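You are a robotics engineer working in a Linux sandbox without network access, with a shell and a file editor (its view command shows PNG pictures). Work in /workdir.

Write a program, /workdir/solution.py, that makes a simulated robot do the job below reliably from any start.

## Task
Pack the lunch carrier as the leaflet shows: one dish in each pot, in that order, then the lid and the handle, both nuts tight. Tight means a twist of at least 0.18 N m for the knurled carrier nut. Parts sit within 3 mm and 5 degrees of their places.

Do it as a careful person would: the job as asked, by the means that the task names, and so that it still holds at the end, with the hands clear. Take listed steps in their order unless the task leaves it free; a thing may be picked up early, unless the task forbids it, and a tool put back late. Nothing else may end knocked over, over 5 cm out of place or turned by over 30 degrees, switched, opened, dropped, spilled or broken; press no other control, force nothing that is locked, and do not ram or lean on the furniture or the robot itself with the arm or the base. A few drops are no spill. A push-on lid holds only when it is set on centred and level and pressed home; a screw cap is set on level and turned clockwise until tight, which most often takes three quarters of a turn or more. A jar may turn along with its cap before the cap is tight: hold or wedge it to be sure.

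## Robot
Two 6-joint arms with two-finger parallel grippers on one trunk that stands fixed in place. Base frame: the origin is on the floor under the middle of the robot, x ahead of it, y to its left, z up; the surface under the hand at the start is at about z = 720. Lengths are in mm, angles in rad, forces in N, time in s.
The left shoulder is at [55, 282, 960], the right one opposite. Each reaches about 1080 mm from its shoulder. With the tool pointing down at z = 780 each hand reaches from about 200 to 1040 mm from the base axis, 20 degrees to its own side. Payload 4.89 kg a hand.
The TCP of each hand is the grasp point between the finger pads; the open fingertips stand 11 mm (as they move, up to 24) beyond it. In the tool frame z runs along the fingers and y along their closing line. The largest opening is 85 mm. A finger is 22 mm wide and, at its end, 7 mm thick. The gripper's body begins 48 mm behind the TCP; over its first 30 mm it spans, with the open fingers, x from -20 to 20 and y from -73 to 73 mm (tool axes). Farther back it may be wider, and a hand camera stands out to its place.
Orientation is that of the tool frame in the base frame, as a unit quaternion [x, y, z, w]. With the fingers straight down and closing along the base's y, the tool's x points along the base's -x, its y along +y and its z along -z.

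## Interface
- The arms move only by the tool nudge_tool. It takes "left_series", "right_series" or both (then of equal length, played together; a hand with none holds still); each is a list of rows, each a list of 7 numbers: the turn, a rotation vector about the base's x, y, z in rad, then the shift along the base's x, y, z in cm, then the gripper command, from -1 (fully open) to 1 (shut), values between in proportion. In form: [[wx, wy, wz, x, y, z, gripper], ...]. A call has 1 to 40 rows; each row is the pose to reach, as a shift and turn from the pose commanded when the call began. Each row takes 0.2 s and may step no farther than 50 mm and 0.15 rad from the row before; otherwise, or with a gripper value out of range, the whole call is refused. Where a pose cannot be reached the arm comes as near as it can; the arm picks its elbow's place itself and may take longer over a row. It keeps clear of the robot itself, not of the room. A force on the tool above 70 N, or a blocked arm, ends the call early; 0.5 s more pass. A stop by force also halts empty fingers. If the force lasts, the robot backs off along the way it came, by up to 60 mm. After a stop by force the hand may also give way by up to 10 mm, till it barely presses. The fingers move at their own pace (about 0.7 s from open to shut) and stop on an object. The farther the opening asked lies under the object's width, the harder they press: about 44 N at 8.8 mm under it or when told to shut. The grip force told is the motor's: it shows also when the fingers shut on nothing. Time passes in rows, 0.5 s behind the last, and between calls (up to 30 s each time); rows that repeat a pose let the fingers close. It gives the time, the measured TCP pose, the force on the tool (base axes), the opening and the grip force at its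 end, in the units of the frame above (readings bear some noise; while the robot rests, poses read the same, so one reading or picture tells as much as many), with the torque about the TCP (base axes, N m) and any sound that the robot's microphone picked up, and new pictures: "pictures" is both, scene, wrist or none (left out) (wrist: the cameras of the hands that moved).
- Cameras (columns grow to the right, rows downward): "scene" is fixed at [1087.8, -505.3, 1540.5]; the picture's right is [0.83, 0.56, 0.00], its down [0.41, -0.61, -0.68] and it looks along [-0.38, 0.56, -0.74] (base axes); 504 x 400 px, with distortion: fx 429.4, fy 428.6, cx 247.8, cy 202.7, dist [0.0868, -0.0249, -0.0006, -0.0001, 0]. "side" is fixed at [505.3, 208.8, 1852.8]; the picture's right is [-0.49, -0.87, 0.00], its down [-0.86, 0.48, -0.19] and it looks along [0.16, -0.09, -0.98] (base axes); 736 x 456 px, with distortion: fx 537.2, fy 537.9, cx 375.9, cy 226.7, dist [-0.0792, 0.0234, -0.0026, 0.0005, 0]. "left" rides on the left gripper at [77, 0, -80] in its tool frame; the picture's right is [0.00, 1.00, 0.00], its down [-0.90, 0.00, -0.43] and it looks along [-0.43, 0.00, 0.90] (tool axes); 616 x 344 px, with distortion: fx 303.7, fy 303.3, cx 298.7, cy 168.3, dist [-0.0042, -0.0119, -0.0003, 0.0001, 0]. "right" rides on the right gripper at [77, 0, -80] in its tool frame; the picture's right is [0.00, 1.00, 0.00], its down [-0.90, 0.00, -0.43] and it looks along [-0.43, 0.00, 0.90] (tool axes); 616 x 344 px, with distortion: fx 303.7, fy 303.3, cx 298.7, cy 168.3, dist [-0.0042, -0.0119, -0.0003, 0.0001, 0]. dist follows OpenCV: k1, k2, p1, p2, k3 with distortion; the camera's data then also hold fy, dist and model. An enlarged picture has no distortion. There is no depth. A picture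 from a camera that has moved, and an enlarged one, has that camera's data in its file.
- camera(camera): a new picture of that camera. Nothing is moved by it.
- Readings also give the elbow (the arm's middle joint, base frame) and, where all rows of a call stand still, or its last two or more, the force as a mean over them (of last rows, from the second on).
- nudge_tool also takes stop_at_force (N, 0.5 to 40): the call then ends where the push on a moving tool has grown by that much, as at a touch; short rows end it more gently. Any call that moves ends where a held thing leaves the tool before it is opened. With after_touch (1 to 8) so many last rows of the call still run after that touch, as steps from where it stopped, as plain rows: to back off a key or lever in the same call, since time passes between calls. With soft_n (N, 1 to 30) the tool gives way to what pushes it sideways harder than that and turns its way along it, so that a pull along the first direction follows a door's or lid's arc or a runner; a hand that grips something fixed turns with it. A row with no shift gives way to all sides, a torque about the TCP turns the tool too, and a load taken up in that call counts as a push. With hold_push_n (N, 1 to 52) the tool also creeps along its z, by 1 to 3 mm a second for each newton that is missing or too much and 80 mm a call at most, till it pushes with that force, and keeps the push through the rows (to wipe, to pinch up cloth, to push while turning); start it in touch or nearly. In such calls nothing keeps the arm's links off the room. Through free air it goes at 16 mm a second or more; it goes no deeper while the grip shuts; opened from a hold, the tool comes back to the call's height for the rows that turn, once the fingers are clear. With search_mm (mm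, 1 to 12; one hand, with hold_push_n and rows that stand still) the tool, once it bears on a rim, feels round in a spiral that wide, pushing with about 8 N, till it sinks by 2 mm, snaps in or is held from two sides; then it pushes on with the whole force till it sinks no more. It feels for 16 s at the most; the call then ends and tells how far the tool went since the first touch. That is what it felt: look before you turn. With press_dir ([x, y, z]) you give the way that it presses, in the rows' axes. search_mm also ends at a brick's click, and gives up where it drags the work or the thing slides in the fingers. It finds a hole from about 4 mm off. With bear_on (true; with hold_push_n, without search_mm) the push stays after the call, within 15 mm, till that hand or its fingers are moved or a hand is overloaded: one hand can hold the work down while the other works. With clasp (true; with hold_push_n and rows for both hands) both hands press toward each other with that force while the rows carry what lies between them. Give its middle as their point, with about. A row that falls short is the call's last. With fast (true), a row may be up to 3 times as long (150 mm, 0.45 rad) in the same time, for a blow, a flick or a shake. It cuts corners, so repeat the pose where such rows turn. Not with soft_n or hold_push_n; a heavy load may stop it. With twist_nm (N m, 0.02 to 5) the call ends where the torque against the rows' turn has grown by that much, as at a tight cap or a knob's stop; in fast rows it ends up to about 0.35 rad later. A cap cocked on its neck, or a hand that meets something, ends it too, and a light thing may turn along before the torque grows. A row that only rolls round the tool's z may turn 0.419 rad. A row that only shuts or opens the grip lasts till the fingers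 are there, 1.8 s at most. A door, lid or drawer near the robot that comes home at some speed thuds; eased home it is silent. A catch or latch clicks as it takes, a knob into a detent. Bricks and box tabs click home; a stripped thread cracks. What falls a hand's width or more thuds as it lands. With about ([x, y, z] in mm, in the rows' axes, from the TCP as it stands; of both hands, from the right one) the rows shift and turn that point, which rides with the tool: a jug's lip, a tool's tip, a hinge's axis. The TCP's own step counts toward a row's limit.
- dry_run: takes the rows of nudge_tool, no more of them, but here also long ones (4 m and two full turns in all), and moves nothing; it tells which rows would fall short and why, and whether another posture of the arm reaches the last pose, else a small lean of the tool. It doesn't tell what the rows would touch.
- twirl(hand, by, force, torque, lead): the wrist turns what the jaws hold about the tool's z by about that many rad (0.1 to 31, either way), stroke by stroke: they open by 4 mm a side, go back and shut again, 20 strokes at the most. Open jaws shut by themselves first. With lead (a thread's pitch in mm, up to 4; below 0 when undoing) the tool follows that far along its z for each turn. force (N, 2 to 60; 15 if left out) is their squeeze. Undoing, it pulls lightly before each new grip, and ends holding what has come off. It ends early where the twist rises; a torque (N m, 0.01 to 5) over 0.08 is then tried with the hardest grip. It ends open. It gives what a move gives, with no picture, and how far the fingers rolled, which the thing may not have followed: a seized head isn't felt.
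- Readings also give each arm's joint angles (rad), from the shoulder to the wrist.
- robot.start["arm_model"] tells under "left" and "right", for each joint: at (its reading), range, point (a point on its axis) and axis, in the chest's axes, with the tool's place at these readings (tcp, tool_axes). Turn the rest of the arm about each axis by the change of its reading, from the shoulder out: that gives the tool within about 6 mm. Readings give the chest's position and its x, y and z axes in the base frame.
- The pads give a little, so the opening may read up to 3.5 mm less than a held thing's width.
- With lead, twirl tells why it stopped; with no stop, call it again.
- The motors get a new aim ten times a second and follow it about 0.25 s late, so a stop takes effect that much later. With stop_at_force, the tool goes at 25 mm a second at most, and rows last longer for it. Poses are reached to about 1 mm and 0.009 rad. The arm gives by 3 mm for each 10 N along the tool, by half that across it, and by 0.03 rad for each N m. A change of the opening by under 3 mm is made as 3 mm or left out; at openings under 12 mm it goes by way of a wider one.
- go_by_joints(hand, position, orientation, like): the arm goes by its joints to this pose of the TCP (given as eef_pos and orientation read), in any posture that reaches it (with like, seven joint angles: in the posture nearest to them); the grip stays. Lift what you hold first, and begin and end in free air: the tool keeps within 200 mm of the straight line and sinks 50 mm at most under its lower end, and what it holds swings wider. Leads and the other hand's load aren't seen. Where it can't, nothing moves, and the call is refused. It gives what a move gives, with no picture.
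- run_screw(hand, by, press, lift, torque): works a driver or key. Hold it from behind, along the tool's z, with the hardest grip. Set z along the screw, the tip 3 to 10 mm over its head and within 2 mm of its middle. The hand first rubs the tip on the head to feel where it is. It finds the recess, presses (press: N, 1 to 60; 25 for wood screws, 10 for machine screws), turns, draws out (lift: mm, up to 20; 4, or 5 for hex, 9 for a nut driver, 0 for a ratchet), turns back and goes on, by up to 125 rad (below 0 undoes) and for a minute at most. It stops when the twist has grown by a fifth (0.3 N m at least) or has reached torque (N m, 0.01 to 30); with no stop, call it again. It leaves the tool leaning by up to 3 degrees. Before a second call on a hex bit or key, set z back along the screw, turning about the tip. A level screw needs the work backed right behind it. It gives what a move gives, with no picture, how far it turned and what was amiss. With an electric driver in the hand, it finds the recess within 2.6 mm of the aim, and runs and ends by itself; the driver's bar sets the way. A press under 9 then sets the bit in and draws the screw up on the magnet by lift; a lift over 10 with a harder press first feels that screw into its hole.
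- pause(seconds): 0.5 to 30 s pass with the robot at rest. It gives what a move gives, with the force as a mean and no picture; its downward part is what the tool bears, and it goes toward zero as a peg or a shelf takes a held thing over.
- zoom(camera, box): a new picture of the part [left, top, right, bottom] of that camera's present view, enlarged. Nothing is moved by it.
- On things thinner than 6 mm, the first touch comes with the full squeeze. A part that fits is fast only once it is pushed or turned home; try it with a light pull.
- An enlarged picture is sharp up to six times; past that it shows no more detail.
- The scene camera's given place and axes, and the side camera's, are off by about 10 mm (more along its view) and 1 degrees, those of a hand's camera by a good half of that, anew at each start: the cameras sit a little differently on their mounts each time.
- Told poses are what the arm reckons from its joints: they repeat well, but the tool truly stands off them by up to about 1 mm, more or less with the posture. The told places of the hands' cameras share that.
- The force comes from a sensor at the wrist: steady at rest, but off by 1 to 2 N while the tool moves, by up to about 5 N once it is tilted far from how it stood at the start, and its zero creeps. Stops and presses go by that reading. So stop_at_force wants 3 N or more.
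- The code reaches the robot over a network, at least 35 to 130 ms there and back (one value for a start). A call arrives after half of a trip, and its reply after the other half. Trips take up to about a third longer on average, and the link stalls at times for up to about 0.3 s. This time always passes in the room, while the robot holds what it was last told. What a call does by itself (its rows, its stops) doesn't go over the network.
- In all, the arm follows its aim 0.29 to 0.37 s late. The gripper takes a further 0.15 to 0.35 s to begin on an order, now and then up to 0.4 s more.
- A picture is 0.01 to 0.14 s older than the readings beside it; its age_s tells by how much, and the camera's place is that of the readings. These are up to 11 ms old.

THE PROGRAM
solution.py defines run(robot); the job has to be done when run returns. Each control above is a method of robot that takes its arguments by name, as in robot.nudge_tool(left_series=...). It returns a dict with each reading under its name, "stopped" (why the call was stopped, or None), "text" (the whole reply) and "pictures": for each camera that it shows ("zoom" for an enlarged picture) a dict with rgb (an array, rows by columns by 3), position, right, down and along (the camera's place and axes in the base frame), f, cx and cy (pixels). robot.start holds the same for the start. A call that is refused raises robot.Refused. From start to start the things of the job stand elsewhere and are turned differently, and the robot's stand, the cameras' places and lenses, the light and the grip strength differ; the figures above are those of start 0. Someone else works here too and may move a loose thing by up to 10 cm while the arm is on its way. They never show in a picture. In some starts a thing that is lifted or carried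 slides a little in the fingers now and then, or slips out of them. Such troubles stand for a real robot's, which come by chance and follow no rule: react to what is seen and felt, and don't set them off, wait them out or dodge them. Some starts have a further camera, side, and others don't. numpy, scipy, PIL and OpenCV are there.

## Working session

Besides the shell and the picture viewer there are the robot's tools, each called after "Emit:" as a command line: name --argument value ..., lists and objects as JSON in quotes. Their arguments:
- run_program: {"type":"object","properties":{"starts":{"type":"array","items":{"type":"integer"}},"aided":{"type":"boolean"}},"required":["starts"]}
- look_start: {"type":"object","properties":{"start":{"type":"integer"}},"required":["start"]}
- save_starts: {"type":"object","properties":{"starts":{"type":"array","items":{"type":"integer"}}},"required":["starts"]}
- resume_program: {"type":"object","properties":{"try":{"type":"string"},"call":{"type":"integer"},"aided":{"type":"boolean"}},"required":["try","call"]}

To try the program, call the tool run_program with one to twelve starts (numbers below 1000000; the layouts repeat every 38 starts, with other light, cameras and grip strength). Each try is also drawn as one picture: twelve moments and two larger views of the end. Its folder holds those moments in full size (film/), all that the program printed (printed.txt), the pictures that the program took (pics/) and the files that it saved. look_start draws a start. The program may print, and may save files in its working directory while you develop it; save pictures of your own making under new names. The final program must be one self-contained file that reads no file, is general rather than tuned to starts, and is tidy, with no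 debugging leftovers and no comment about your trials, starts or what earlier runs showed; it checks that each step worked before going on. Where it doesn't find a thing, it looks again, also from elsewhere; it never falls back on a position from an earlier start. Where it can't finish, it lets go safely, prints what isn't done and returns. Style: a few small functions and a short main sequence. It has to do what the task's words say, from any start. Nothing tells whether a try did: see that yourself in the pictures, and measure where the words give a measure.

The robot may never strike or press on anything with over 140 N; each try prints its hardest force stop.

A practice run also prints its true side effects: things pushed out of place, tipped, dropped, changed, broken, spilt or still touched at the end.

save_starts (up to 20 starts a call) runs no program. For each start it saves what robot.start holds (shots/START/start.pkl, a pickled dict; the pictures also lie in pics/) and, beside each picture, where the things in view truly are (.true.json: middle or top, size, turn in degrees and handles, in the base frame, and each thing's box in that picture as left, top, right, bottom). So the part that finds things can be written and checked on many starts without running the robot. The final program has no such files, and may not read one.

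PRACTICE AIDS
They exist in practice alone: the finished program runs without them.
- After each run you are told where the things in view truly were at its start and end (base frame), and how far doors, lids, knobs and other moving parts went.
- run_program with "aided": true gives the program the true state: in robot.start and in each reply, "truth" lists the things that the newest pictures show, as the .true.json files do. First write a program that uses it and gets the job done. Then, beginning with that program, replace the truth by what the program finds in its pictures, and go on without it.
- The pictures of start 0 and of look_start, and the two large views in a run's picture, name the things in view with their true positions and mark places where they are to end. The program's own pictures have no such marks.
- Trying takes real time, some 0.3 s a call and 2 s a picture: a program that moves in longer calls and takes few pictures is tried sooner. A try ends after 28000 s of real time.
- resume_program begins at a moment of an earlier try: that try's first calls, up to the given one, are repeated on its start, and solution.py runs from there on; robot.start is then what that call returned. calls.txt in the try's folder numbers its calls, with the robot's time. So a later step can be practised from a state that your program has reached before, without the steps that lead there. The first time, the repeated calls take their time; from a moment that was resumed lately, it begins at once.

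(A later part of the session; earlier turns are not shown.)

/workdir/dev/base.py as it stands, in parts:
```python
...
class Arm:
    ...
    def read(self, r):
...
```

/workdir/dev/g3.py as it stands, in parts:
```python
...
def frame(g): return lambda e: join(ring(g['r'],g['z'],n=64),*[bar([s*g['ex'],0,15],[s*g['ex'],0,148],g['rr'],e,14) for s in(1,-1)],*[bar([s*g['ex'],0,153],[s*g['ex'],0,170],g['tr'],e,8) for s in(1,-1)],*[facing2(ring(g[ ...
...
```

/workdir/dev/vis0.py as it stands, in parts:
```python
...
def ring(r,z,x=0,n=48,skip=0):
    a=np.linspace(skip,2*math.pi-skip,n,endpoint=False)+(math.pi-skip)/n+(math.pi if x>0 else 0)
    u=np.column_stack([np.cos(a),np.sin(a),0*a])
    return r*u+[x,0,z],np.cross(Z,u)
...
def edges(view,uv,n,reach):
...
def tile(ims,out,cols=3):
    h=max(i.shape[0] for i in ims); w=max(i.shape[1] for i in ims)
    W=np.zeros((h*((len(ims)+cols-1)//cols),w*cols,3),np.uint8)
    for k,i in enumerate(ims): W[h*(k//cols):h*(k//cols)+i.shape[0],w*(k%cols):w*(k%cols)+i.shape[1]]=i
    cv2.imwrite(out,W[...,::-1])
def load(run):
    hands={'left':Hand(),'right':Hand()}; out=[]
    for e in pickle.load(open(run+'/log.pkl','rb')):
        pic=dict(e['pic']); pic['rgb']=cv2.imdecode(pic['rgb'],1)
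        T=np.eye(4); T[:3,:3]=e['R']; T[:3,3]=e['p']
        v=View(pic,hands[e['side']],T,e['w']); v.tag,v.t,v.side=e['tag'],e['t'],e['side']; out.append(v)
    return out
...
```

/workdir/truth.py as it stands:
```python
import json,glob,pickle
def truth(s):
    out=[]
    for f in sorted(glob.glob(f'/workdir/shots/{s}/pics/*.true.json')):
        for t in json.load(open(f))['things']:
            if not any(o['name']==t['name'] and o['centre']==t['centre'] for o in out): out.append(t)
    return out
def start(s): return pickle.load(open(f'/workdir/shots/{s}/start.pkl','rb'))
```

```bash
cd /workdir; sed 's/np.float64(\([^)]*\))/\1/g' runs/010_start0/printed.txt | grep -v "833.0\|carrier lid\|handle" | cut -c1-200 | head -90; python3 -c "
from truth import *
import numpy as np
for s in (0,38,76,19,57,95):
    T=truth(s); st=start(s); print(s,[(t['name'][-5:],t['centre'],t['yaw']) for t in T if any(k in t['name'] for k in('frame','flan','nut'))],st['chest position'],st['left_eef_pos'],list(st['pictures']))
print({(t['name'],tuple(t['size'])) for s in range(38) for t in truth(s)})
print(start(0)['arm_model'])
"
```

```text
strokes t 333.7 [751.    1.8 919. ] yaw -122.3 F [-0.2  0.5  0.5] M [-0.1   0.02  0.01] w 25.8 16.1  []
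strokes t 347.0 [750.7   2.4 918.1] yaw -122.1 F [0.5 0.8 0.4] M [-0.14  0.08  0.02] w 26.5 20.3  []
strokes t 360.0 [751.4   2.3 917.7] yaw -122.3 F [0.3 0.2 0.2] M [-0.06  0.    0.  ] w 26.9 16.5  []
strokes t 373.5 [751.2   1.9 916.8] yaw -122.5 F [0.8 0.  0.4] M [-0.01  0.1   0.  ] w 26.9 21.3  []
strokes t 386.5 [751.4   2.  916.1] yaw -122.4 F [1.1 0.3 0.3] M [-0.07  0.04  0.02] w 26.9 16.4  []
strokes t 399.4 [751.2   2.1 915.4] yaw -122.4 F [-0.1  0.1  0. ] M [-0.03 -0.06  0.02] w 26.9 16.7  []
    lunch carrier frame [750.0, 69.0, 816.0] -88.0 0 [730.0, 902.0] {}
    knurled carrier nut [752.0, 1.0, 893.0] -8.0 0 [885.0, 901.0] {}
noise t 400.7 [751.2   2.1 915.4] yaw -122.4 F [ 0.  -0.1  0.2] M [ 0.01 -0.02 -0.02] w 26.9 16.6  []
noise t 401.8 [751.2   2.1 915.4] yaw -122.4 F [0.  0.  0.1] M [ 0.   -0.03 -0.03] w 26.9 16.8  []
noise t 402.9 [751.2   2.1 915.4] yaw -122.4 F [-0.3 -0.1  0.4] M [ 0.02 -0.07 -0.02] w 26.9 16.9  []
noise t 405.6 [751.2   2.1 915.4] yaw -122.3 F [-0.1 -0.2  0.4] M [ 0.02 -0.03 -0.01] w 26.9 16.1  []
noise t 408.2 [751.2   2.1 915.4] yaw -122.3 F [-0.3 -0.4  0.5] M [ 0.06 -0.06 -0.01] w 26.9 16.5  []
noise t 410.8 [751.2   2.1 915.4] yaw -122.3 F [-0.1  0.2  0.2] M [-0.03 -0.03  0.  ] w 26.9 17.2  []
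nut t 425.9 [ 833.1 -150.3  760.2] yaw -88.1 F [0.5 0.4 0.4] M [-0.06  0.1   0.04] w 26.5 21.0  []
    lunch carrier frame [750.0, 69.0, 816.0] -88.0 0 [730.0, 902.0] {}
    knurled carrier nut [752.0, 1.0, 893.0] -8.0 0 [885.0, 901.0] {}
    knurled carrier nut [748.0, 137.0, 922.0] -47.0 0 [914.0, 930.0] {}
hover t 431.9 [746.9 136.8 944. ] yaw -88.1 F [0.3 0.1 0.5] M [-0.03  0.04  0.  ] w 26.5 20.9  []
down t 438.4 [746.6 137.1 919.9] yaw -88.1 F [0.5 1.2 0.7] M [-0.16  0.07  0.02] w 26.5 20.0 stopped in row 29 (right hand): the force on the tool changed by as mu []
    lunch carrier frame [750.0, 69.0, 816.0] -88.0 0 [730.0, 902.0] {}
    knurled carrier nut [752.0, 1.0, 893.0] -8.0 0 [885.0, 901.0] {}
    knurled carrier nut [748.0, 137.0, 898.0] -46.0 0 [890.0, 906.0] {}
strokes t 453.5 [746.4 137.6 919.6] yaw -122.6 F [-2.   2.1  2.4] M [-0.18  0.09  0.02] w 25.8 16.4  []
strokes t 467.7 [746.6 137.8 918.5] yaw -122.4 F [-2.1  1.2  2.4] M [0.06 0.09 0.03] w 25.8 20.8  []
strokes t 481.2 [746.6 138.  917.3] yaw -122.5 F [-0.2  3.2  0.7] M [0.   0.04 0.05] w 26.9 16.9  []
strokes t 494.6 [746.4 138.3 916.9] yaw -122.4 F [-0.9  2.4  2.7] M [0.01 0.02 0.04] w 25.8 16.4  []
strokes t 507.9 [746.1 138.7 916.1] yaw -122.4 F [-1.6  4.   3.3] M [-0.08 -0.03  0.06] w 25.8 21.1  []
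strokes t 521.1 [747.  136.7 914.9] yaw -122.4 F [-0.4 -0.6  0.5] M [-0.07  0.14  0.02] w 24.5 0.2  []
    lunch carrier frame [749.0, 97.0, 816.0] -89.0 0 [730.0, 902.0] {}
    knurled carrier nut [750.0, 29.0, 893.0] -8.0 0 [885.0, 901.0] {}
    knurled carrier nut [747.0, 165.0, 894.0] 40.0 0 [886.0, 902.0] {}
curve zero -0.01 [-0.04, -0.01, 0.01, 0.05, 0.11, 0.22] 539.1
    lunch carrier frame [753.0, 94.0, 816.0] -83.0 0 [730.0, 903.0] {}
    knurled carrier nut [761.0, 26.0, 893.0] -2.0 0 [885.0, 901.0] {}
    knurled carrier nut [745.0, 161.0, 894.0] 38.0 0 [886.0, 902.0] {}
visit t 548.1 [751.7   1.1 913.9] yaw -88.1 F [ 1.  -0.2  1. ] M [0.02 0.12 0.02] w 36.0 0.1  []
curve zero -0.05 [-0.01, 0.0, 0.0, 0.02, 0.0, 0.01, 0.0, 0.0] 569.9
    lunch carrier frame [750.0, 98.0, 816.0] -85.0 0 [730.0, 902.0] {}
    knurled carrier nut [755.0, 31.0, 893.0] -13.0 0 [885.0, 901.0] {}
    knurled carrier nut [745.0, 166.0, 894.0] 22.0 0 [886.0, 902.0] {}
curve zero -0.06 [0.03, 0.0, 0.0, 0.0, 0.02, 0.01, 0.01, 0.01] 591.9
    lunch carrier frame [749.0, 98.0, 816.0] -86.0 0 [730.0, 902.0] {}
    knurled carrier nut [754.0, 31.0, 893.0] -16.0 0 [885.0, 901.0] {}
    knurled carrier nut [745.0, 166.0, 894.0] 21.0 0 [886.0, 902.0] {}
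curve zero -0.05 [-0.01, 0.01, -0.01, 0.0, -0.01, 0.01, 0.01, 0.01] 614.0
    lunch carrier frame [749.0, 98.0, 816.0] -86.0 0 [730.0, 902.0] {}
    knurled carrier nut [754.0, 30.0, 893.0] -16.0 0 [885.0, 901.0] {}
    knurled carrier nut [745.0, 166.0, 894.0] 21.0 0 [886.0, 902.0] {}
curve zero -0.06 [0.01, 0.0, 0.0, 0.03, 0.0, 0.0, -0.01, 0.01] 636.1
    lunch carrier frame [749.0, 98.0, 816.0] -86.0 0 [730.0, 902.0] {}
    knurled carrier nut [754.0, 30.0, 893.0] -18.0 0 [885.0, 901.0] {}
    knurled carrier nut [745.0, 166.0, 894.0] 21.0 0 [886.0, 902.0] {}
curve zero -0.02 [-0.01, -0.01, 0.02, 0.01, 0.01, 0.01, 0.0, 0.02] 658.7
    lunch carrier frame [749.0, 98.0, 816.0] -86.0 0 [730.0, 902.0] {}
    knurled carrier nut [753.0, 30.0, 893.0] -23.0 0 [885.0, 901.0] {}
    knurled carrier nut [745.0, 166.0, 894.0] 21.0 0 [886.0, 902.0] {}
curve zero -0.01 [0.02, 0.02, 0.01, 0.01, 0.01, 0.0, 0.01, 0.0] 681.0
    lunch carrier frame [749.0, 98.0, 816.0] -86.0 0 [730.0, 902.0] {}
    knurled carrier nut [753.0, 30.0, 893.0] -30.0 0 [885.0, 901.0] {}
    knurled carrier nut [745.0, 166.0, 894.0] 21.0 0 [886.0, 902.0] {}
curve zero -0.04 [0.0, 0.03, -0.02, 0.01, 0.0, 0.0, 0.0, 0.0] 703.1
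    lunch carrier frame [749.0, 98.0, 816.0] -86.0 0 [730.0, 902.0] {}
    knurled carrier nut [753.0, 30.0, 893.0] -34.0 0 [885.0, 901.0] {}
    knurled carrier nut [745.0, 166.0, 894.0] 21.0 0 [886.0, 902.0] {}
curve zero 0.01 [0.0, 0.0, 0.02, -0.01, 0.0, 0.03, -0.01, 0.01] 725.3
    lunch carrier frame [749.0, 98.0, 816.0] -86.0 0 [730.0, 902.0] {}
    knurled carrier nut [753.0, 30.0, 893.0] -36.0 0 [885.0, 901.0] {}
    knurled carrier nut [745.0, 166.0, 894.0] 21.0 0 [886.0, 902.0] {}
curve zero 0.01 [-0.01, 0.02, -0.01, 0.0, 0.01, 0.01, 0.0, 0.01] 747.5
    lunch carrier frame [749.0, 98.0, 816.0] -86.0 0 [730.0, 902.0] {}
    knurled carrier nut [753.0, 30.0, 893.0] -36.0 0 [885.0, 901.0] {}
    knurled carrier nut [745.0, 166.0, 894.0] 21.0 0 [886.0, 902.0] {}
curve zero -0.01 [-0.02, 0.01, -0.01, -0.02, 0.03, 0.0, 0.0, 0.0] 769.5
    lunch carrier frame [749.0, 98.0, 816.0] -86.0 0 [730.0, 902.0] {}
    knurled carrier nut [753.0, 30.0, 893.0] -36.0 0 [885.0, 901.0] {}
    knurled carrier nut [745.0, 166.0, 894.0] 21.0 0 [886.0, 902.0] {}
curve zero 0.02 [-0.01, 0.0, 0.01, 0.01, 0.02, -0.02, 0.0, 0.0] 791.6
    lunch carrier frame [749.0, 98.0, 816.0] -86.0 0 [730.0, 902.0] {}
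    knurled carrier nut [753.0, 30.0, 893.0] -37.0 0 [885.0, 901.0] {}
    knurled carrier nut [745.0, 166.0, 894.0] 21.0 0 [886.0, 902.0] {}
curve zero -0.01 [0.0, 0.01, 0.01, -0.02, 0.02, 0.01, 0.01, 0.0] 813.9
    lunch carrier frame [749.0, 98.0, 816.0] -86.0 0 [730.0, 902.0] {}
    knurled carrier nut [753.0, 30.0, 893.0] -37.0 0 [885.0, 901.0] {}
    knurled carrier nut [745.0, 166.0, 894.0] 21.0 0 [886.0, 902.0] {}
visit t 822.4 [746.9 136.6 914.2] yaw -87.9 F [-0.6  1.   0.5] M [-0.17 -0.08  0.03] w 36.0 0.0  []
curve zero 0.02 [-0.15, -0.03, -0.02, -0.04, -0.01, 0.03, 0.02, 0.04, 0.06, 0.06, 0.12, 0.12, 0.16, 0.25] 853.1
    lunch carrier frame [755.0, 94.0, 816.0] -80.0 0 [730.0, 903.0] {}
    knurled carrier nut [767.0, 27.0, 893.0] -29.0 0 [885.0, 901.0] {}
    knurled carrier nut [743.0, 161.0, 894.0] 34.0 0 [886.0, 902.0] {}
0 [('frame', [749.0, 70.0, 816.0], -88.0), (' flan', [597.0, -304.0, 742.0], -23.0), ('r nut', [819.0, -49.0, 738.0], -160.0), ('r nut', [833.0, -151.0, 738.0], -48.0)] [-0.2, -0.0, 959.9] [554.9, 267.3, 1053.0] ['scene', 'right', 'left', 'side']
38 [('frame', [749.0, 70.0, 816.0], -88.0), (' flan', [597.0, -304.0, 742.0], -23.0), ('r nut', [819.0, -49.0, 738.0], -160.0), ('r nut', [833.0, -151.0, 738.0], -48.0)] [-0.1, -0.0, 960.0] [615.3, 255.7, 1018.4] ['scene', 'right', 'left', 'side']
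76 [('frame', [749.0, 70.0, 816.0], -88.0), (' flan', [597.0, -304.0, 742.0], -23.0), ('r nut', [819.0, -49.0, 738.0], -160.0), ('r nut', [833.0, -151.0, 738.0], -48.0)] [0.0, 0.0, 960.1] [610.8, 227.4, 1000.2] ['scene', 'right', 'left', 'side']
19 [('frame', [903.0, -16.0, 816.0], -89.0), (' flan', [875.0, -444.0, 744.0], -46.0), ('r nut', [935.0, -140.0, 738.0], 81.0), ('r nut', [931.0, -189.0, 738.0], 54.0)] [-0.0, 0.1, 959.9] [681.3, 238.0, 989.3] ['scene', 'right', 'left', 'side']
57 [('frame', [903.0, -16.0, 816.0], -89.0), (' flan', [875.0, -444.0, 744.0], -46.0), ('r nut', [935.0, -140.0, 738.0], 81.0), ('r nut', [931.0, -189.0, 738.0], 54.0)] [-0.2, 0.0, 960.0] [548.0, 117.7, 1073.4] ['scene', 'right', 'left', 'side']
95 [('frame', [903.0, -16.0, 816.0], -89.0), (' flan', [875.0, -444.0, 744.0], -46.0), ('r nut', [935.0, -140.0, 738.0], 81.0), ('r nut', [931.0, -189.0, 738.0], 54.0)] [0.1, -0.2, 959.9] [546.4, 126.6, 1020.0] ['scene', 'right', 'left', 'side']
{('thick corn cake', (56.0, 56.0, 20.0)), ('pork patty', (54.0, 54.0, 22.0)), ('green serving mat', (176.0, 200.0, 4.0)), ('carrier lid', (155.0, 110.0, 28.0)), ('knurled carrier nut', (27.0, 27.0, 16.0)), ('lunch carrier frame', (160.0, 116.0, 173.0)), ('lunch board', (880.0, 290.0, 10.0)), ('green sauce tub', (49.0, 49.0, 22.0)), ('little caramel flan', (54.0, 54.0, 20.0)), ('carrier pot', (155.0, 109.0, 38.0)), ('carrier handle', (160.0, 24.0, 61.0))}
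{'left': {'at': [0.0377, 0.04433, 0.0, 1.75702, 1.80101, 1.57062, 0.03787], 'range': [[-2.96706, 2.96706], [-1.65806, 1.95477], [0.0, 0.0], [0.03491, 2.86234], [-1.15192, 4.76475], [-2.96706, 2.96706], [-3.05433, 3.05433]], 'point': [[60.0, 420.0, 0.0], [54.8, 282.1, 0.0], [54.8, 282.1, 0.0], [78.5, 412.3, 424.6], [459.9, 397.9, 335.0], [455.1, 271.0, 335.0], [555.0, 267.2, 235.0]], 'axis': [[0.0, 0.0, -1.0], [0.0377, 0.9993, 0.0], [0.0, 0.0, 0.0], [0.0377, 0.9993, 0.0], [-0.0377, -0.9993, 0.0], [0.9993, -0.0377, -0.0004], [0.0004, 0.0002, 1.0]], 'slides': [False, False, False, False, False, False, False], 'tcp': [555.0, 267.2, 92.9], 'tool_axes': [[-1.0, -0.0001, 0.0004], [-0.0001, 1.0, -0.0002], [-0.0004, -0.0002, -1.0]]}, 'right': {'at': [0.11013, 0.09215, 0.0, 1.66347, 1.7558, 1.57149, 0.10908], 'range': [[-2.96706, 2.96706], [-1.65806, 1.95477], [0.0, 0.0], [0.03491, 2.86234], [-1.15192, 4.76475], [-2.96706, 2.96706], [-3.05433, 3.05433]], 'point': [[60.0, -420.0, 0.0], [44.8, -282.8, 0.0], [44.8, -282.8, 0.0], [98.1, -408.8, 423.2], [481.1, -366.4, 351.2], [467.1, -240.2, 351.2], [566.5, -229.3, 251.2]], 'axis': [[0.0, 0.0, 1.0], [-0.1099, 0.9939, 0.0], [0.0, 0.0, 0.0], [-0.1099, 0.9939, 0.0], [0.1099, -0.9939, 0.0], [-0.9939, -0.1099, -0.0002], [0.0002, -0.0006, -1.0]], 'slides': [False, False, False, False, False, False, False], 'tcp': [566.6, -229.4, 109.1], 'tool_axes': [[-1.0, -0.001, -0.0002], [-0.001, 1.0, -0.0006], [0.0002, -0.0006, -1.0]]}}
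```

```bash
cd /workdir
mkdir -p src && python3 - <<'EOF'
import sys; sys.path.insert(0,'/workdir/dev')
from vis0 import *
V=load('/workdir/runs/006_start0')
print([(i,v.tag,v.side,v.t['name'][-8:] if v.t else '') for i,v in enumerate(V)])
tile([V[i].rgb for i in (6,7,8,9,20,26,27,32,34,36,38,40)],'/tmp/a.png')
EOF
```

```text
[(0, 'survey', 'left', ''), (1, 'survey', 'left', ''), (2, 'cal940', 'left', 'rier pot'), (3, 'cal940', 'left', 'rier pot'), (4, 'cal940', 'left', 'rier pot'), (5, 'cal1130', 'left', 'rier pot'), (6, 'caltilt', 'left', 'rier pot'), (7, 'caltilt', 'left', 'rier pot'), (8, 'frame', 'left', 'er frame'), (9, 'frame', 'left', 'er frame'), (10, 'pair', 'left', 'rier pot'), (11, 'pair', 'left', 'rier pot'), (12, 'pair', 'left', 'rier pot'), (13, 'pair', 'left', 'rier pot'), (14, 'pair', 'left', 'rier pot'), (15, 'pair', 'left', 'rier pot'), (16, 'pair', 'left', 'rier pot'), (17, 'pair', 'left', 'rier pot'), (18, 'pair', 'left', 'r handle'), (19, 'pair', 'left', 'r handle'), (20, 'survey', 'right', ''), (21, 'survey', 'right', ''), (22, 'cal940', 'right', 'rier lid'), (23, 'cal940', 'right', 'rier lid'), (24, 'cal940', 'right', 'rier lid'), (25, 'cal1130', 'right', 'rier lid'), (26, 'caltilt', 'right', 'rier lid'), (27, 'caltilt', 'right', 'rier lid'), (28, 'frame', 'right', 'er frame'), (29, 'frame', 'right', 'er frame'), (30, 'pair', 'right', 'rier lid'), (31, 'pair', 'right', 'rier lid'), (32, 'pair', 'right', 'orn cake'), (33, 'pair', 'right', 'orn cake'), (34, 'pair', 'right', 'rk patty'), (35, 'pair', 'right', 'rk patty'), (36, 'pair', 'right', 'auce tub'), (37, 'pair', 'right', 'auce tub'), (38, 'pair', 'right', 'mel flan'), (39, 'pair', 'right', 'mel flan'), (40, 'pair', 'right', 'rier nut'), (41, 'pair', 'right', 'rier nut'), (42, 'pair', 'right',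 'rier nut'), (43, 'pair', 'right', 'rier nut')]
```

View /tmp/a.png

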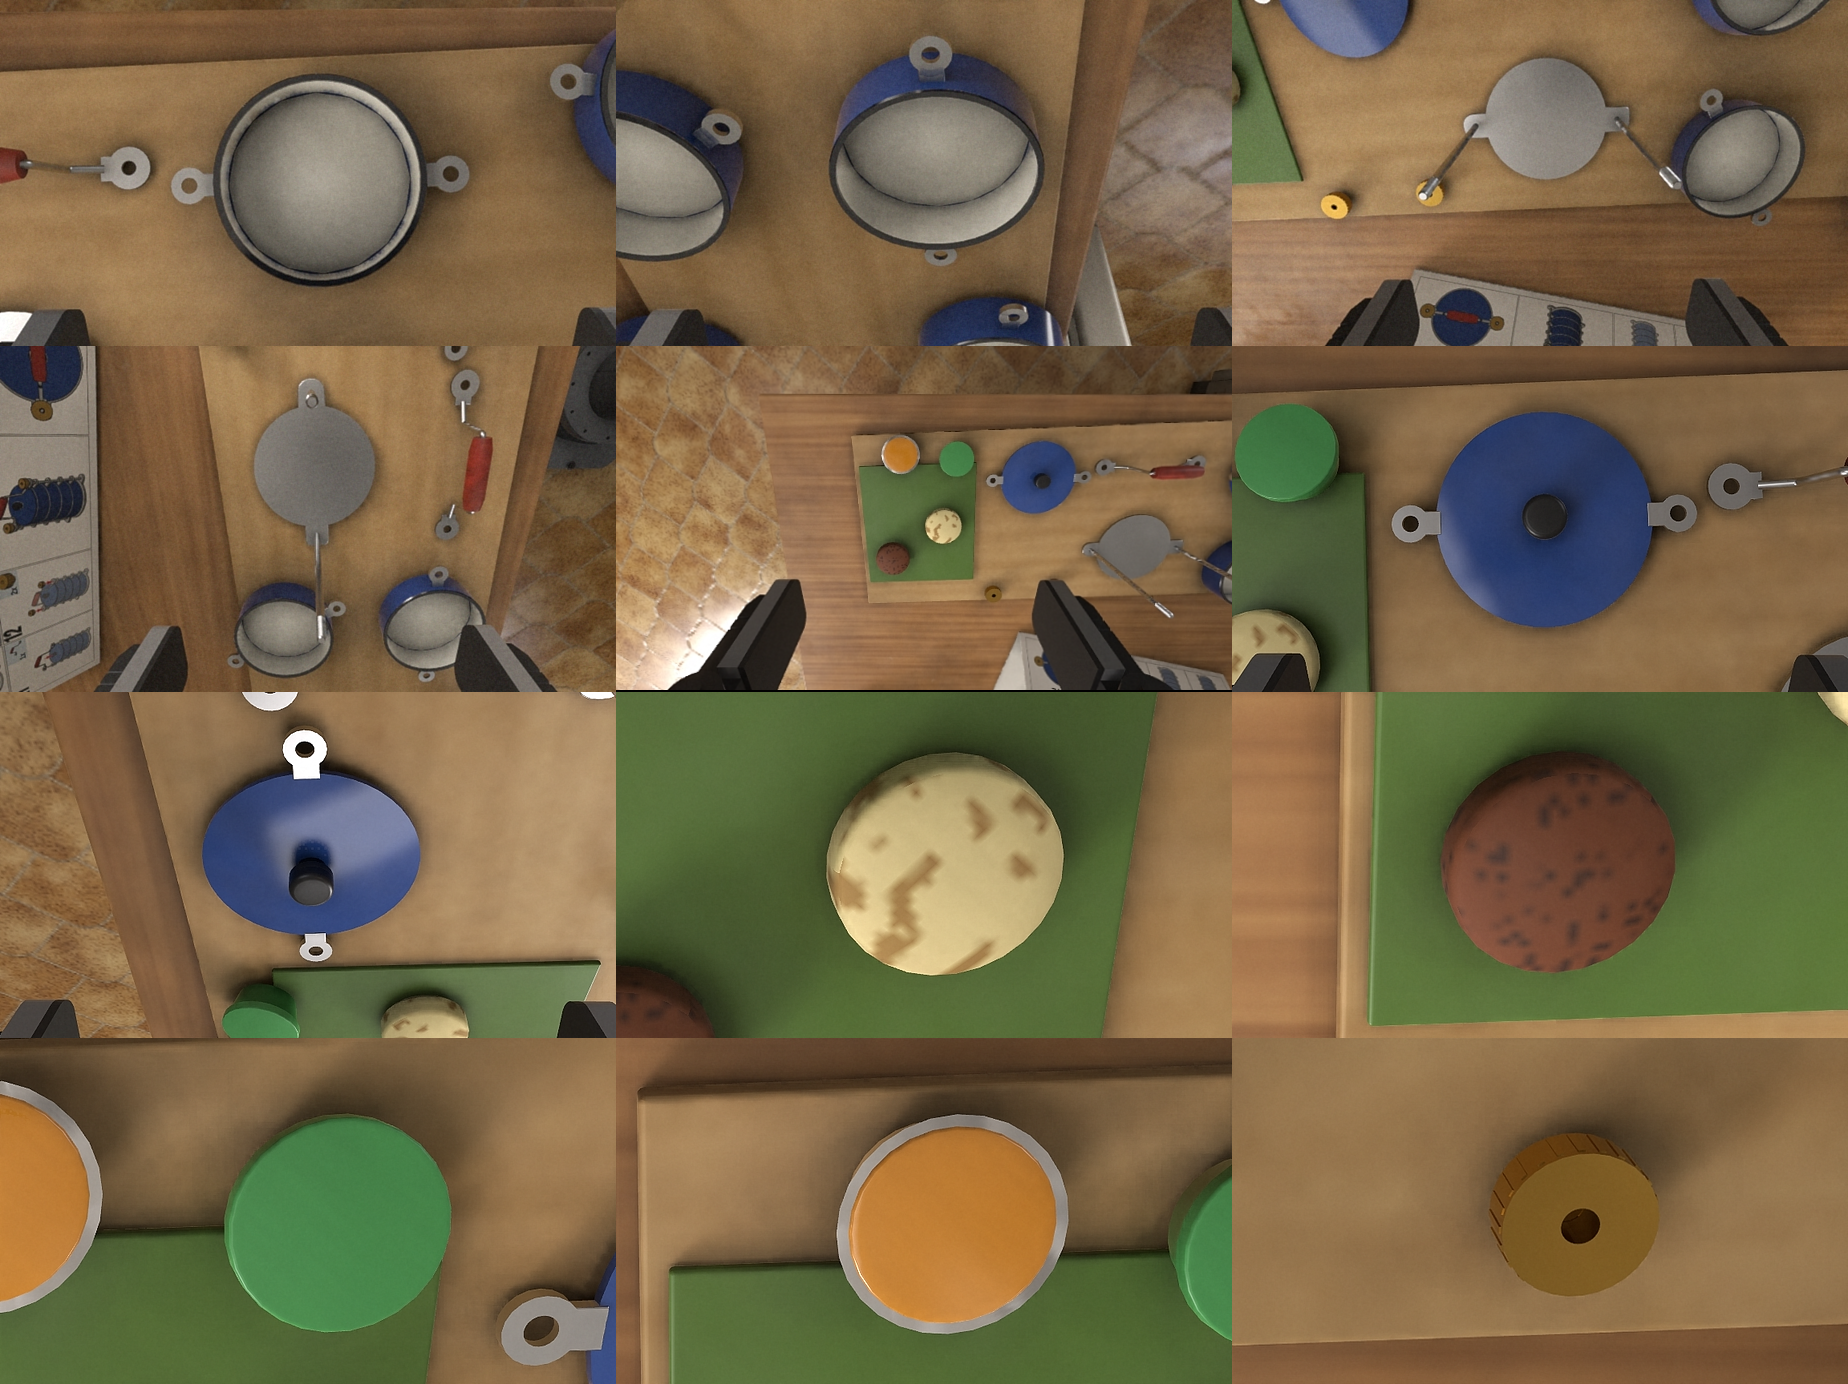

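```bash
cd /workdir && cat > src/a_shapes.py <<'EOF'
"""Packs the lunch carrier: four pots with a dish in each, the lid, the handle and two nuts.

The parts are found by colour and measured by fitting their shapes to the edges in the hand
cameras' pictures. Lengths are in mm and angles in rad; a pose is a 4 x 4 matrix.
"""
import math
from dataclasses import dataclass
from functools import lru_cache

import cv2
import numpy as np
from numpy.linalg import inv, norm
from scipy.optimize import least_squares
from scipy.spatial.transform import Rotation

X, Y, Z = np.eye(3)


class Trouble(Exception):
    """A step did not work."""


# ---------------------------------------------------------------- geometry

def pose(place=(0, 0, 0), turn=(0, 0, 0)):
    T = np.eye(4)
    T[:3, :3] = Rotation.from_rotvec(turn).as_matrix()
    T[:3, 3] = place
    return T


def turned(angle, axis=Z):
    return pose(turn=angle * axis)


def apply(T, points):
    return np.asarray(points, float) @ np.swapaxes(T[..., :3, :3], -1, -2) + (
        T[:3, 3] if T.ndim == 2 else T[:, None, :3, 3])


def unit(v):
    return v / np.maximum(norm(v, axis=-1, keepdims=True), 1e-9)


def rotvec(T):
    return Rotation.from_matrix(T[:3, :3]).as_rotvec()


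def swing(a, b):
    """The shortest turn from direction a to direction b."""
    return unit(np.cross(a, b)) * math.acos(np.clip(a @ b, -1, 1))


def tilt(T):
    return math.acos(np.clip(T[2, 2], -1, 1))


def levelled(T):
    return pose(T[:3, 3], Z * math.atan2(T[1, 0], T[0, 0]))


def around(count):
    return np.linspace(-math.pi, math.pi, count, endpoint=False)


def circle(radius, z, count=64):
    a = around(count)
    return np.column_stack([radius * np.cos(a), radius * np.sin(a), np.full(count, z)])


class Piece:
    """A convex body of revolution, given by its (radius, height) profile, perhaps with a bore.

    rings are the circles that show on its top; weight tells how far its edges can be trusted.
    """

    def __init__(self, profile, at=(0, 0, 0), axis=Z, bore=0, rings=(), weight=1):
        self.T = pose(at, swing(Z, unit(np.array(axis, float))))
        radii, heights = zip(*profile)
        self.tube = np.r_[inv(self.T).ravel(), bore or -1, max(radii), min(heights), max(heights)]
        self.skin = apply(self.T, np.vstack([circle(r, z) for r, z in profile]))
        self.rings = [apply(self.T, circle(r, z)) for r, z in rings]
        self.weight = weight


def rod(start, end, radius, **more):
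    line = np.subtract(end, start)
    return Piece([(radius, 0), (radius, norm(line))], start, line, **more)


def tubes(pieces, T):
    """The pieces at pose T as plain tubes, one a row: base-to-tube matrix, radii and heights."""
    rows = np.array([piece.tube for piece in pieces])
    rows[:, :16] = (rows[:, :16].reshape(-1, 4, 4) @ inv(T)).reshape(-1, 16)
    return rows


def blocked(solids, eye, points):
    """For each tube and point, whether the tube stands between the point and the eye."""
    frames, (bore, radius, low, high) = solids[:, :16].reshape(-1, 4, 4), solids[:, 16:].T[..., None]
    a = apply(frames, points)
    d = apply(frames, [eye]) - a + 1e-9
    first, last = np.clip(np.sort([(low + 0.3 - a[..., 2]) / d[..., 2],
                                   (high - 0.3 - a[..., 2]) / d[..., 2]], axis=0), 0, 1)
    aa, ad, dd = (p[..., 0] * q[..., 0] + p[..., 1] * q[..., 1] for p, q in ((a, a), (a, d), (d, d)))
    r0, r1, least = (np.sqrt(abs(aa + 2 * t * ad + t * t * dd))
                     for t in (first, last, np.clip(-ad / dd, first, last)))
    return (last > first) & (least < radius - 0.3) & (np.maximum(r0, r1) > bore + 0.3)


def clearance(solids, points):
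    """The least distance from any of the points to any of the tubes."""
    frames, (bore, radius, low, high) = solids[:, :16].reshape(-1, 4, 4), solids[:, 16:].T[..., None]
    a = apply(frames, points)
    r, z = np.hypot(a[..., 0], a[..., 1]), a[..., 2]
    return np.maximum(np.maximum(r - radius, bore - r), np.maximum(low - z, z - high)).min(initial=99)


# ---------------------------------------------------------------- the parts

DOWN = turned(math.pi, Y)       # fingers straight down, the camera on the robot's side
ROD_X, ROD_TOP = 68, 171.5      # the frame's rods; each part's x runs through its two ears
POT_SEAT, POT_STEP, POT_FLOOR, LID_SEAT, HANDLE_SEAT = 6, 34, 6, 142, 150
NUT_START, NUT_SEAT, NUT_PITCH = 160, 154, 1.0


@dataclass(eq=False)
class Kind:
    name: str
    pieces: list        # its origin is the middle of its foot
    colour: tuple       # log red/green, log blue/green and log brightness, against the wood
    patch: tuple        # radius and height of the patch that has this colour
    width: float = 0    # between the fingers
    squeeze: float = 0  # the opening to ask for
    eared: bool = False
    shading: float = 1  # how much brightness counts in its edges, beside colour

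    def __post_init__(self):
        self.points = np.vstack([piece.skin[::4] for piece in self.pieces])
        self.middle = Z * self.points[:, 2].max() / 2
        self.radius = norm(self.points - self.middle, axis=1).max()


def ears(radius, top, tab):
    return [piece for side in (1, -1) for piece in (
        Piece([(radius, top - 4), (radius, top)], side * ROD_X * X, bore=4, rings=[(4, top)]),
        Piece([(6, top - 4.4), (6, top + 0.4)], side * tab * X, weight=0))]


FRAME = Kind('frame', [Piece([(58, 0), (58, 6)], weight=0.5)] + [piece for s in (1, -1) for piece in (
    rod((s * ROD_X, 0, 6), (s * ROD_X, 0, 150), 2.85),
    Piece([(3.05, 150), (3.05, ROD_TOP - 1), (2.2, ROD_TOP)], s * ROD_X * X),
    Piece([(10, 0), (10, 6)], s * ROD_X * X, weight=0))],
    (-0.2, 0.32, 0.2), (58, 6), width=6, eared=True)
POT = Kind('pot', [Piece([(54.35, 35), (54.35, 38)], bore=50.8, rings=[(50.8, 38)]),
                   Piece([(53.5, 4), (53.5, 35)], bore=51, weight=0),
                   Piece([(49, 0), (49, 6)], weight=0)] + ears(9.5, 30, 58),
           (-0.2, 0.28, 0.3), (50, 20), width=5, eared=True)
LID = Kind('lid', [Piece([(55, 4), (55, 7)]), Piece([(11, 18), (11, 26.5), (9.5, 28)]),
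                   Piece([(7.5, 7), (7.5, 18)], weight=0), Piece([(49, 0), (49, 4)], weight=0)]
           + ears(9.5, 8, 58), (-0.5, 0.86, -0.26), (55, 8), width=22, eared=True)
HANDLE = Kind('handle', [Piece([(7, -31), (8.75, -20), (8.75, 20), (7, 31)], 52.5 * Z, X)] + [
    piece for s in (1, -1) for piece in (rod((s * 35, 0, 15), (s * 35, 0, 52), 2.5, weight=0.3),
                                         rod((s * 56, 0, 4), (s * 35, 0, 15), 2.5, weight=0))]
              + ears(12, 4, 55), (0.5, 0.17, -0.47), (10, 55), width=17.5, eared=True)
NUT = Kind('nut', [Piece([(13.5, 6), (13.5, 16)], rings=[(3.3, 16), (13.5, 16)]), Piece([(6, 0), (6, 6)])],
           (0.11, -0.52, -0.3), (13.5, 12), width=27, squeeze=24, shading=0.6)
DISHES = [
    Kind('corn cake', [Piece([(24, 0), (27.8, 5), (27.8, 15.3), (24, 20)])],
         (-0.14, 0.05, 0.42), (28, 18), width=56, squeeze=50.5, shading=0.35),
    Kind('pork patty', [Piece([(23, 0), (26.6, 4), (26.6, 18), (22, 22)])],
         (0.15, 0.14, -0.36), (27, 20), width=54, squeeze=51, shading=0.35),
    Kind('sauce tub', [Piece([(24.5, 16), (24.5, 22)]), Piece([(19, 0), (23, 16)])],
         (-0.81, -0.16, -0.1), (24.5, 20), width=49, squeeze=47.5, shading=0.35),
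    Kind('flan', [Piece([(27, 19), (27, 20)], rings=[(24.1, 20)]), Piece([(21, 0), (25.5, 19)], weight=0.5)],
         (0.14, -0.4, 0.03), (24, 20), width=54, squeeze=49.5, shading=0.35)]


class Part:
    """One thing: its pose is kept relative to what carries it, a hand or the frame, if any."""

    def __init__(self, kind):
        self.kind, self.on, self.local = kind, None, None

    @property
    def T(self):
        return self.local if self.on is None else self.on.T @ self.local

    @T.setter
    def T(self, T):
        self.local = T if self.on is None else inv(self.on.T) @ T

    def rest_on(self, carrier):
        T, self.on = self.T, carrier
        self.T = T

    @property
    def middle(self):
        return apply(self.T, self.kind.middle)


def solids_of(parts):
    return np.vstack([np.empty((0, 20))] + [tubes(p.kind.pieces, p.T) for p in parts if p.local is not None])


def fingertip(width):
    """How far the fingertips stand beyond the TCP at this opening."""
    return 24 - 57.15 * (0.9948 - math.sqrt(1 - (width / 114.3 - 0.102) ** 2))


@lru_cache(maxsize=None)
def gripper(width):
    """The gripper's pieces and points on their surfaces, in the tool frame."""
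    tip, bars = fingertip(width), []
    for side in (1, -1):
        for half, out, back, radius in ((11, 4, 4, 4), (11, 5, 12, 5), (11, 6, 21, 6), (11, 7, 31, 7),
                                        (20, 14, 47, 13)):
            bars.append((np.array([-half, side * (width / 2 + out), tip - back]), 2 * half * X, radius))
        bars.append((np.array([-20, side * (width / 3 + 27), -58]), 40 * X, 18))
    bars += [(np.array([-57, 0, -98]), 157 * X, 25), (-72 * Z, -60 * Z, 38), (-130 * Z, -130 * Z, 46)]
    pieces = [rod(start, start + line, radius) for start, line, radius in bars]
    points = [apply(piece.T, circle(radius, z, max(8, radius)))
              for piece, (_, line, radius) in zip(pieces, bars)
              for z in np.linspace(0, norm(line), int(norm(line) / max(7, radius / 2)) + 1)]
    return pieces, np.vstack(points)
EOF
cat > src/b_sight.py <<'EOF'


# ---------------------------------------------------------------- seeing

class View:
    """One undistorted picture of a hand camera, as log colour ratios and log brightness."""

    def __init__(self, picture, hand):
        red, green, blue = cv2.split(np.log(cv2.GaussianBlur(picture['rgb'].astype(np.float32), (0, 0), 1) + 12))
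        self.colour = cv2.merge([red - green, blue - green, (red + green + blue) / 3])
        self.f, self.centre = picture['f'], np.array([picture['cx'], picture['cy']])
        axes = Rotation.from_matrix(np.column_stack([picture[k] for k in ('right', 'down', 'along')]))
        self.told = pose(picture['position'], axes.as_rotvec())
        self.hand, self.hidden_by = hand, tubes(gripper(round(hand.width))[0][:12], hand.T)

    @property
    def eye(self):
        return self.told @ self.hand.mount

    def pixels(self, seen):
        return seen[..., :2] / np.maximum(seen[..., 2:], 1) * self.f + self.centre

    def project(self, points):
        return self.pixels(apply(inv(self.eye), points))

    def contains(self, pixels):
        return np.all((pixels > 3) & (pixels < np.array(self.colour.shape[1::-1]) - 4), axis=-1)

    def sample(self, pixels):
        return cv2.remap(self.colour, pixels.astype(np.float32), None, cv2.INTER_LINEAR,
                         borderMode=cv2.BORDER_REPLICATE)


def contours(kind, M, view):
    """Points on the part's outlines and rings, with the outward normal of each in the picture."""
    eye, found = inv(M)[:3, 3], []
    for index, piece in enumerate(kind.pieces):
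        if not piece.weight:
            continue
        hull = cv2.convexHull(view.pixels(apply(M, piece.skin)).astype(np.float32), returnPoints=False)
        rings = [ring for ring in piece.rings if unit(eye - ring[0]) @ piece.T[:3, 2] > 0.15]
        for loop in [piece.skin[hull.ravel()]] + rings:
            loop = np.vstack([loop, loop[:1]])
            steps = np.diff(view.pixels(apply(M, loop)), axis=0)
            arc = np.r_[0, np.cumsum(norm(steps, axis=1) + 1e-6)]
            count = int(np.clip(arc[-1] / 8, 12, 64))
            at = (np.arange(count) + 0.5) * arc[-1] / count
            found.append(np.column_stack([np.interp(at, arc, column) for column in loop.T] + [
                unit(steps[np.searchsorted(arc, at) - 1]) @ [[0, -1], [1, 0]],
                np.full(count, piece.weight), np.full(count, index)]))
    return np.vstack(found)


def trace(kind, T, view):
    """The part's edges that this view should show: points, pixels, normals and weights."""
    rows = contours(kind, inv(view.eye) @ T, view)
    points = apply(T, rows[:, :3])
    pixels = view.project(points)
    hidden = blocked(np.vstack([tubes(kind.pieces, T), view.hidden_by]), view.eye[:3, 3], points)
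    hidden[rows[:, 6].astype(int), np.arange(len(rows))] = False
    keep = ~hidden.any(axis=0) & view.contains(pixels)
    return rows[keep, :3], pixels[keep], rows[keep, 3:5], rows[keep, 5]


def contrast(kind, step):
    return norm(step * np.float32([1.5, 1.5, kind.shading]), axis=-1)


def nearest_edges(kind, view, pixels, normals, reach):
    """For each point, the offset along its normal of a strong edge near it, and that edge's strength."""
    s = np.arange(-reach - 1, reach + 1.01, 0.5)
    line = pixels[:, None] + s[:, None] * normals[:, None]
    profile = sum(view.sample(line + k * normals[:, None, ::-1] * [1, -1]) for k in (-2, 0, 2)) / 3
    slope, s = contrast(kind, profile[:, 2:] - profile[:, :-2]), s[2:-2]
    before, here, after = slope[:, :-2], slope[:, 1:-1], slope[:, 2:]
    peaks = np.where((here >= before) & (here > after), here, 0)
    best = np.arange(len(pixels)), np.argmax(np.sqrt(peaks) * np.exp(-(s / reach) ** 2), axis=1)
    bend = np.minimum((before - 2 * here + after)[best], -1e-9)
    return s[best[1]] + np.clip(0.25 * (before - after)[best] / bend, -0.5, 0.5), peaks[best]


def fit(kind, views, T, reaches=(6, 4, 3, 2), free=(1,) * 6, with_mount=False):
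    """Moves T, and perhaps the camera's mount, till the part's edges lie on those in the views.

    free tells which turns and shifts of T, in the part's axes, are allowed.
    """
    for reach in reaches:
        stiffness = np.diag(np.where(np.r_[free, [with_mount] * 6], np.tile([40] * 3 + [0.03] * 3, 2), 1e12))
        pull = np.zeros(12)
        for view in views:
            points, pixels, normals, weights = trace(kind, T, view)
            if len(points) < 6:
                continue
            offsets, strengths = nearest_edges(kind, view, pixels, normals, reach)
            M = inv(view.eye) @ T
            seen = apply(M, points)
            g = np.column_stack([normals, -np.sum(normals * seen[:, :2], 1) / seen[:, 2]]) * view.f / seen[:, 2:]
            h = g @ M[:3, :3]
            J = np.hstack([np.cross(points, h), h, -np.cross(seen, g), -g])
            weights = weights * np.minimum(strengths / 0.08, 1) / (1 + (offsets / (0.35 * reach)) ** 2)
            stiffness += J.T @ (J * weights[:, None])
            pull += J.T @ (weights * offsets)
        step = np.linalg.solve(stiffness, pull)
        T = T @ pose(step[3:6], step[:3])
        if with_mount:
            views[0].hand.mount = views[0].hand.mount @ pose(step[9:], step[6:9])
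    return T


def match(kind, views, T):
    """The share of the part's edges that lie on an edge of the picture, in the worst view."""
    shares = []
    for view in views:
        _, pixels, normals, weights = trace(kind, T, view)
        if len(pixels) < 12:
            return 0
        offsets, strengths = nearest_edges(kind, view, pixels, normals, 4)
        shares.append(np.average(np.minimum(strengths / 0.04, 1) / (1 + (offsets / 1.6) ** 4), weights=weights))
    return min(shares)


def best_shift(kind, T, view, reach):
    """The shift in pixels that lays the part's edges best on those of the picture."""
    _, pixels, normals, _ = trace(kind, T, view)
    if len(pixels) < 6:
        return np.zeros(2)
    some, s = slice(None, None, 1 + len(pixels) // 110), np.arange(-reach, reach + 1, 2.0)
    shifts = np.stack(np.meshgrid(s, s), axis=-1).reshape(-1, 1, 2)
    outer, inner = (view.sample(shifts + (pixels + k * normals)[some]) for k in (1.5, -1.5))
    return shifts[np.argmax(np.minimum(contrast(kind, outer - inner), 0.25).mean(axis=1)), 0]


def align(kind, views, T, reach=30, with_mount=False):
    """A coarse fit from farther off, by shifting only."""
    middle, mount = apply(T, kind.middle), views[0].hand.mount
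    aims = [view.project(middle) + best_shift(kind, T, view, reach) for view in views]

    def misses(p):
        change = pose(p[3:6], p[6:] / 100) if with_mount else np.eye(4)
        return np.concatenate([view.pixels(apply(inv(view.eye @ change), middle + p[:3])) - aim
                               for view, aim in zip(views, aims)] + [p * np.repeat([0.2, 0.2, 2], 3)])

    p = least_squares(misses, np.zeros(9)).x
    if with_mount:
        views[0].hand.mount = mount @ pose(p[3:6], p[6:] / 100)
    return pose(p[:3]) @ T


def best_spin(kind, views, T):
    """T turned about its own axis till the ears or rods lie on edges."""
    def evidence(spun):
        total = 0
        for view in views:
            _, pixels, normals, _ = trace(kind, spun, view)
            line = pixels[:, None] + np.array([-2.5, 2.5])[:, None] * normals[:, None]
            ends = view.sample(line) if len(line) else np.zeros((1, 2, 3))
            total += np.minimum(contrast(kind, ends[:, 1] - ends[:, 0]), 0.25).mean()
        return total
    return max((T @ turned(a / 2) for a in around(72)), key=evidence)


def postures(kind):
    """The ways in which the part may lie, the likeliest first."""
    if kind is HANDLE:
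        return [turned(a / 2) for a in around(24)]
    tilts = {FRAME: [], NUT: [0.3, 0.7, 1.1, 1.57], DISHES[2]: [0.4, 0.9, 1.3]}.get(kind, [0.2, 0.45])
    return [np.eye(4)] + [turned(a) @ turned(lean, X) for lean in tilts for a in around(8)]


def recognise(kind, views, middle):
    """The best pose of such a part near this point, and how well it matches."""
    best, score = None, -1
    for posture in postures(kind):
        T = fit(kind, views, align(kind, views, pose(middle) @ posture @ pose(-kind.middle)))
        if kind.eared and kind is not HANDLE:
            T = fit(kind, views, best_spin(kind, views, T))
        share = match(kind, views, T)
        if share > score:
            best, score = T, share
        if score > 0.85:
            break
    best = fit(kind, views, best, (3, 2, 2))
    return best, match(kind, views, best)
EOF
cat > dev/lib.py <<'EOF'
import sys,glob,pickle,time,os
os.environ.setdefault('OMP_NUM_THREADS','1'); os.environ.setdefault('OPENBLAS_NUM_THREADS','1')
sys.path.insert(0,'/workdir')
for f in sorted(glob.glob('/workdir/src/*.py')): exec(compile(open(f).read(),f,'exec'))
from truth import truth
np.set_printoptions(precision=2,suppress=True,linewidth=200)
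class FakeHand:
    def __init__(s): s.mount=np.eye(4); s.wood=np.zeros(3)
def kind_of(name):
    for k in [FRAME,POT,LID,HANDLE,NUT]+DISHES:
        if name.endswith(k.name): return k
def tpose(t): return pose([*t['centre'][:2],t['centre'][2]-t['size'][2]/2],Z*math.radians(t['yaw']))
def load6(run):
    hands={'left':FakeHand(),'right':FakeHand()}; out=[]
    for e in pickle.load(open(run+'/log.pkl','rb')):
        pic=dict(e['pic']); pic['rgb']=cv2.imdecode(pic['rgb'],1)
        h=hands[e['side']]; h.T=np.eye(4); h.T[:3,:3]=e['R']; h.T[:3,3]=e['p']; h.width=e['w']
        v=View(pic,h); v.rgb=pic['rgb']; v.tag,v.t,v.side=e['tag'],e['t'],e['side']; out.append(v)
    return out
def draw(kind,T,v,scale=1,im=None):
    if im is None: im=cv2.resize(v.rgb,None,fx=scale,fy=scale,interpolation=cv2.INTER_CUBIC)
    for p in trace(kind,T,v)[1]: cv2.circle(im,tuple(np.round(((p+.5)*scale-.5)*16).astype(int)),12,(255,0,255),-1,cv2.LINE_AA,4)
    return im
def tile(ims,out,cols=3):
    h=max(i.shape[0] for i in ims); w=max(i.shape[1] for i in ims)
    W=np.zeros((h*((len(ims)+cols-1)//cols),w*cols,3),np.uint8)
    for k,i in enumerate(ims): W[h*(k//cols):h*(k//cols)+i.shape[0],w*(k%cols):w*(k%cols)+i.shape[1]]=i
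    if os.path.exists(out): os.remove(out)
    cv2.imwrite(out,W[...,::-1])
EOF
cat > dev/t1.py <<'EOF'
exec(open('/workdir/dev/lib.py').read())
rng=np.random.default_rng(0); ims=[]; store=[]
for run in sorted(glob.glob('/workdir/runs/006_*')):
    V=load6(run)
    for side,kind in(('left',POT),('right',LID)):
        vs=[v for v in V if v.side==side and v.tag.startswith('cal')]; t0=time.time()
        T=pose(tpose(vs[0].t)[:3,3]+rng.normal(0,4,3))
        T=align(kind,vs,T,44,True); T=fit(kind,vs,T,(6,4,3),with_mount=True); T=best_spin(kind,vs[:3],T); T=fit(kind,vs,T,(5,4,3,2,2),with_mount=True)
        m=vs[0].hand.mount
        print(run[-8:],side,'mount',m[:3,3].round(1),np.degrees(rotvec(m)),'err',T[:3,3]-tpose(vs[0].t)[:3,3],'tilt %.2f'%math.degrees(tilt(T)),'match %.2f'%match(kind,vs,T),'%.1fs'%(time.time()-t0))
        store.append((run,kind.name,vs[0].hand.mount))
        if run.endswith('t0'): ims+=[draw(kind,T,v) for v in (vs[0],vs[4],vs[5])]
tile(ims,'/tmp/a.png'); pickle.dump(store,open('/tmp/mounts.pkl','wb'))
EOF
python3 dev/t1.py
```

```text
6_start0 left mount [-2.8  0.4  4. ] [ 0.7  -0.52  0.26] err [ 0.09  0.7  -1.78] tilt 0.38 match 0.82 0.4s
6_start0 right mount [-1.1 -0.2  4.2] [ 0.08 -0.16 -0.18] err [ 0.06  0.68 -0.94] tilt 0.16 match 0.89 0.3s
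_start10 left mount [ 3.2 -4.  -3.4] [-0.65  0.19 -0.09] err [-0.41 -0.64 -2.1 ] tilt 0.34 match 0.84 0.4s
_start10 right mount [-4.2 -2.3 -6.4] [-0.07 -0.14 -0.02] err [-0.66  0.36 -0.38] tilt 0.32 match 0.73 0.3s
_start17 left mount [5.5 1.2 5.5] [-0.02 -0.13 -0.08] err [ 0.28 -0.51 -1.47] tilt 1.61 match 0.60 0.4s
_start17 right mount [-5.5  1.6 -9.7] [-0.55  0.35  0.37] err [ 0.61 -0.01  0.2 ] tilt 0.35 match 0.84 0.3s
_start18 left mount [-0.5  0.7 -9.8] [-0.03 -0.38 -0.53] err [ 0.51 -0.54 -1.33] tilt 0.31 match 0.82 0.4s
_start18 right mount [-2.  -7.   5.6] [ 0.03 -0.27  0.71] err [ 0.69 -0.69 -0.03] tilt 0.26 match 0.80 0.3s
_start21 left mount [-0.1  0.1  0.9] [-0.03  1.    0.75] err [ 0.38 -0.63 -1.29] tilt 0.27 match 0.83 0.4s
_start21 right mount [-4.6 -3.   2.3] [ 0.31  0.28 -0.08] err [-0.23 -0.82  0.11] tilt 0.16 match 0.93 0.4s
_start31 left mount [ 1.8  0.1 10.7] [0.34 0.13 0.09] err [-0.25 -0.78 -2.08] tilt 1.43 match 0.74 0.4s
_start31 right mount [-1.3  1.4 -5.7] [-0.22 -0.32 -0.21] err [ 0.35 -0.13 -0.66] tilt 0.16 match 0.84 0.3s
_start32 left mount [-3.3 -1.2  1.9] [ 0.59 -0.35  0.31] err [ 0.89 -0.7  -1.24] tilt 0.64 match 0.82 0.4s
_start32 right mount [-2.7  2.   9.7] [ 0.29 -0.31 -0.02] err [ 1.2   0.84 -0.14] tilt 0.44 match 0.85 0.3s
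_start35 left mount [ 3.5  4.3 -2.1] [-0.05 -0.05 -0.18] err [ 0.68  0.53 -1.01] tilt 0.52 match 0.81 0.4s
_start35 right mount [ 6.1 -5.5 -3.8] [-0.39  0.19  0.11] err [0.65 0.48 0.03] tilt 0.11 match 0.79 0.3s
```

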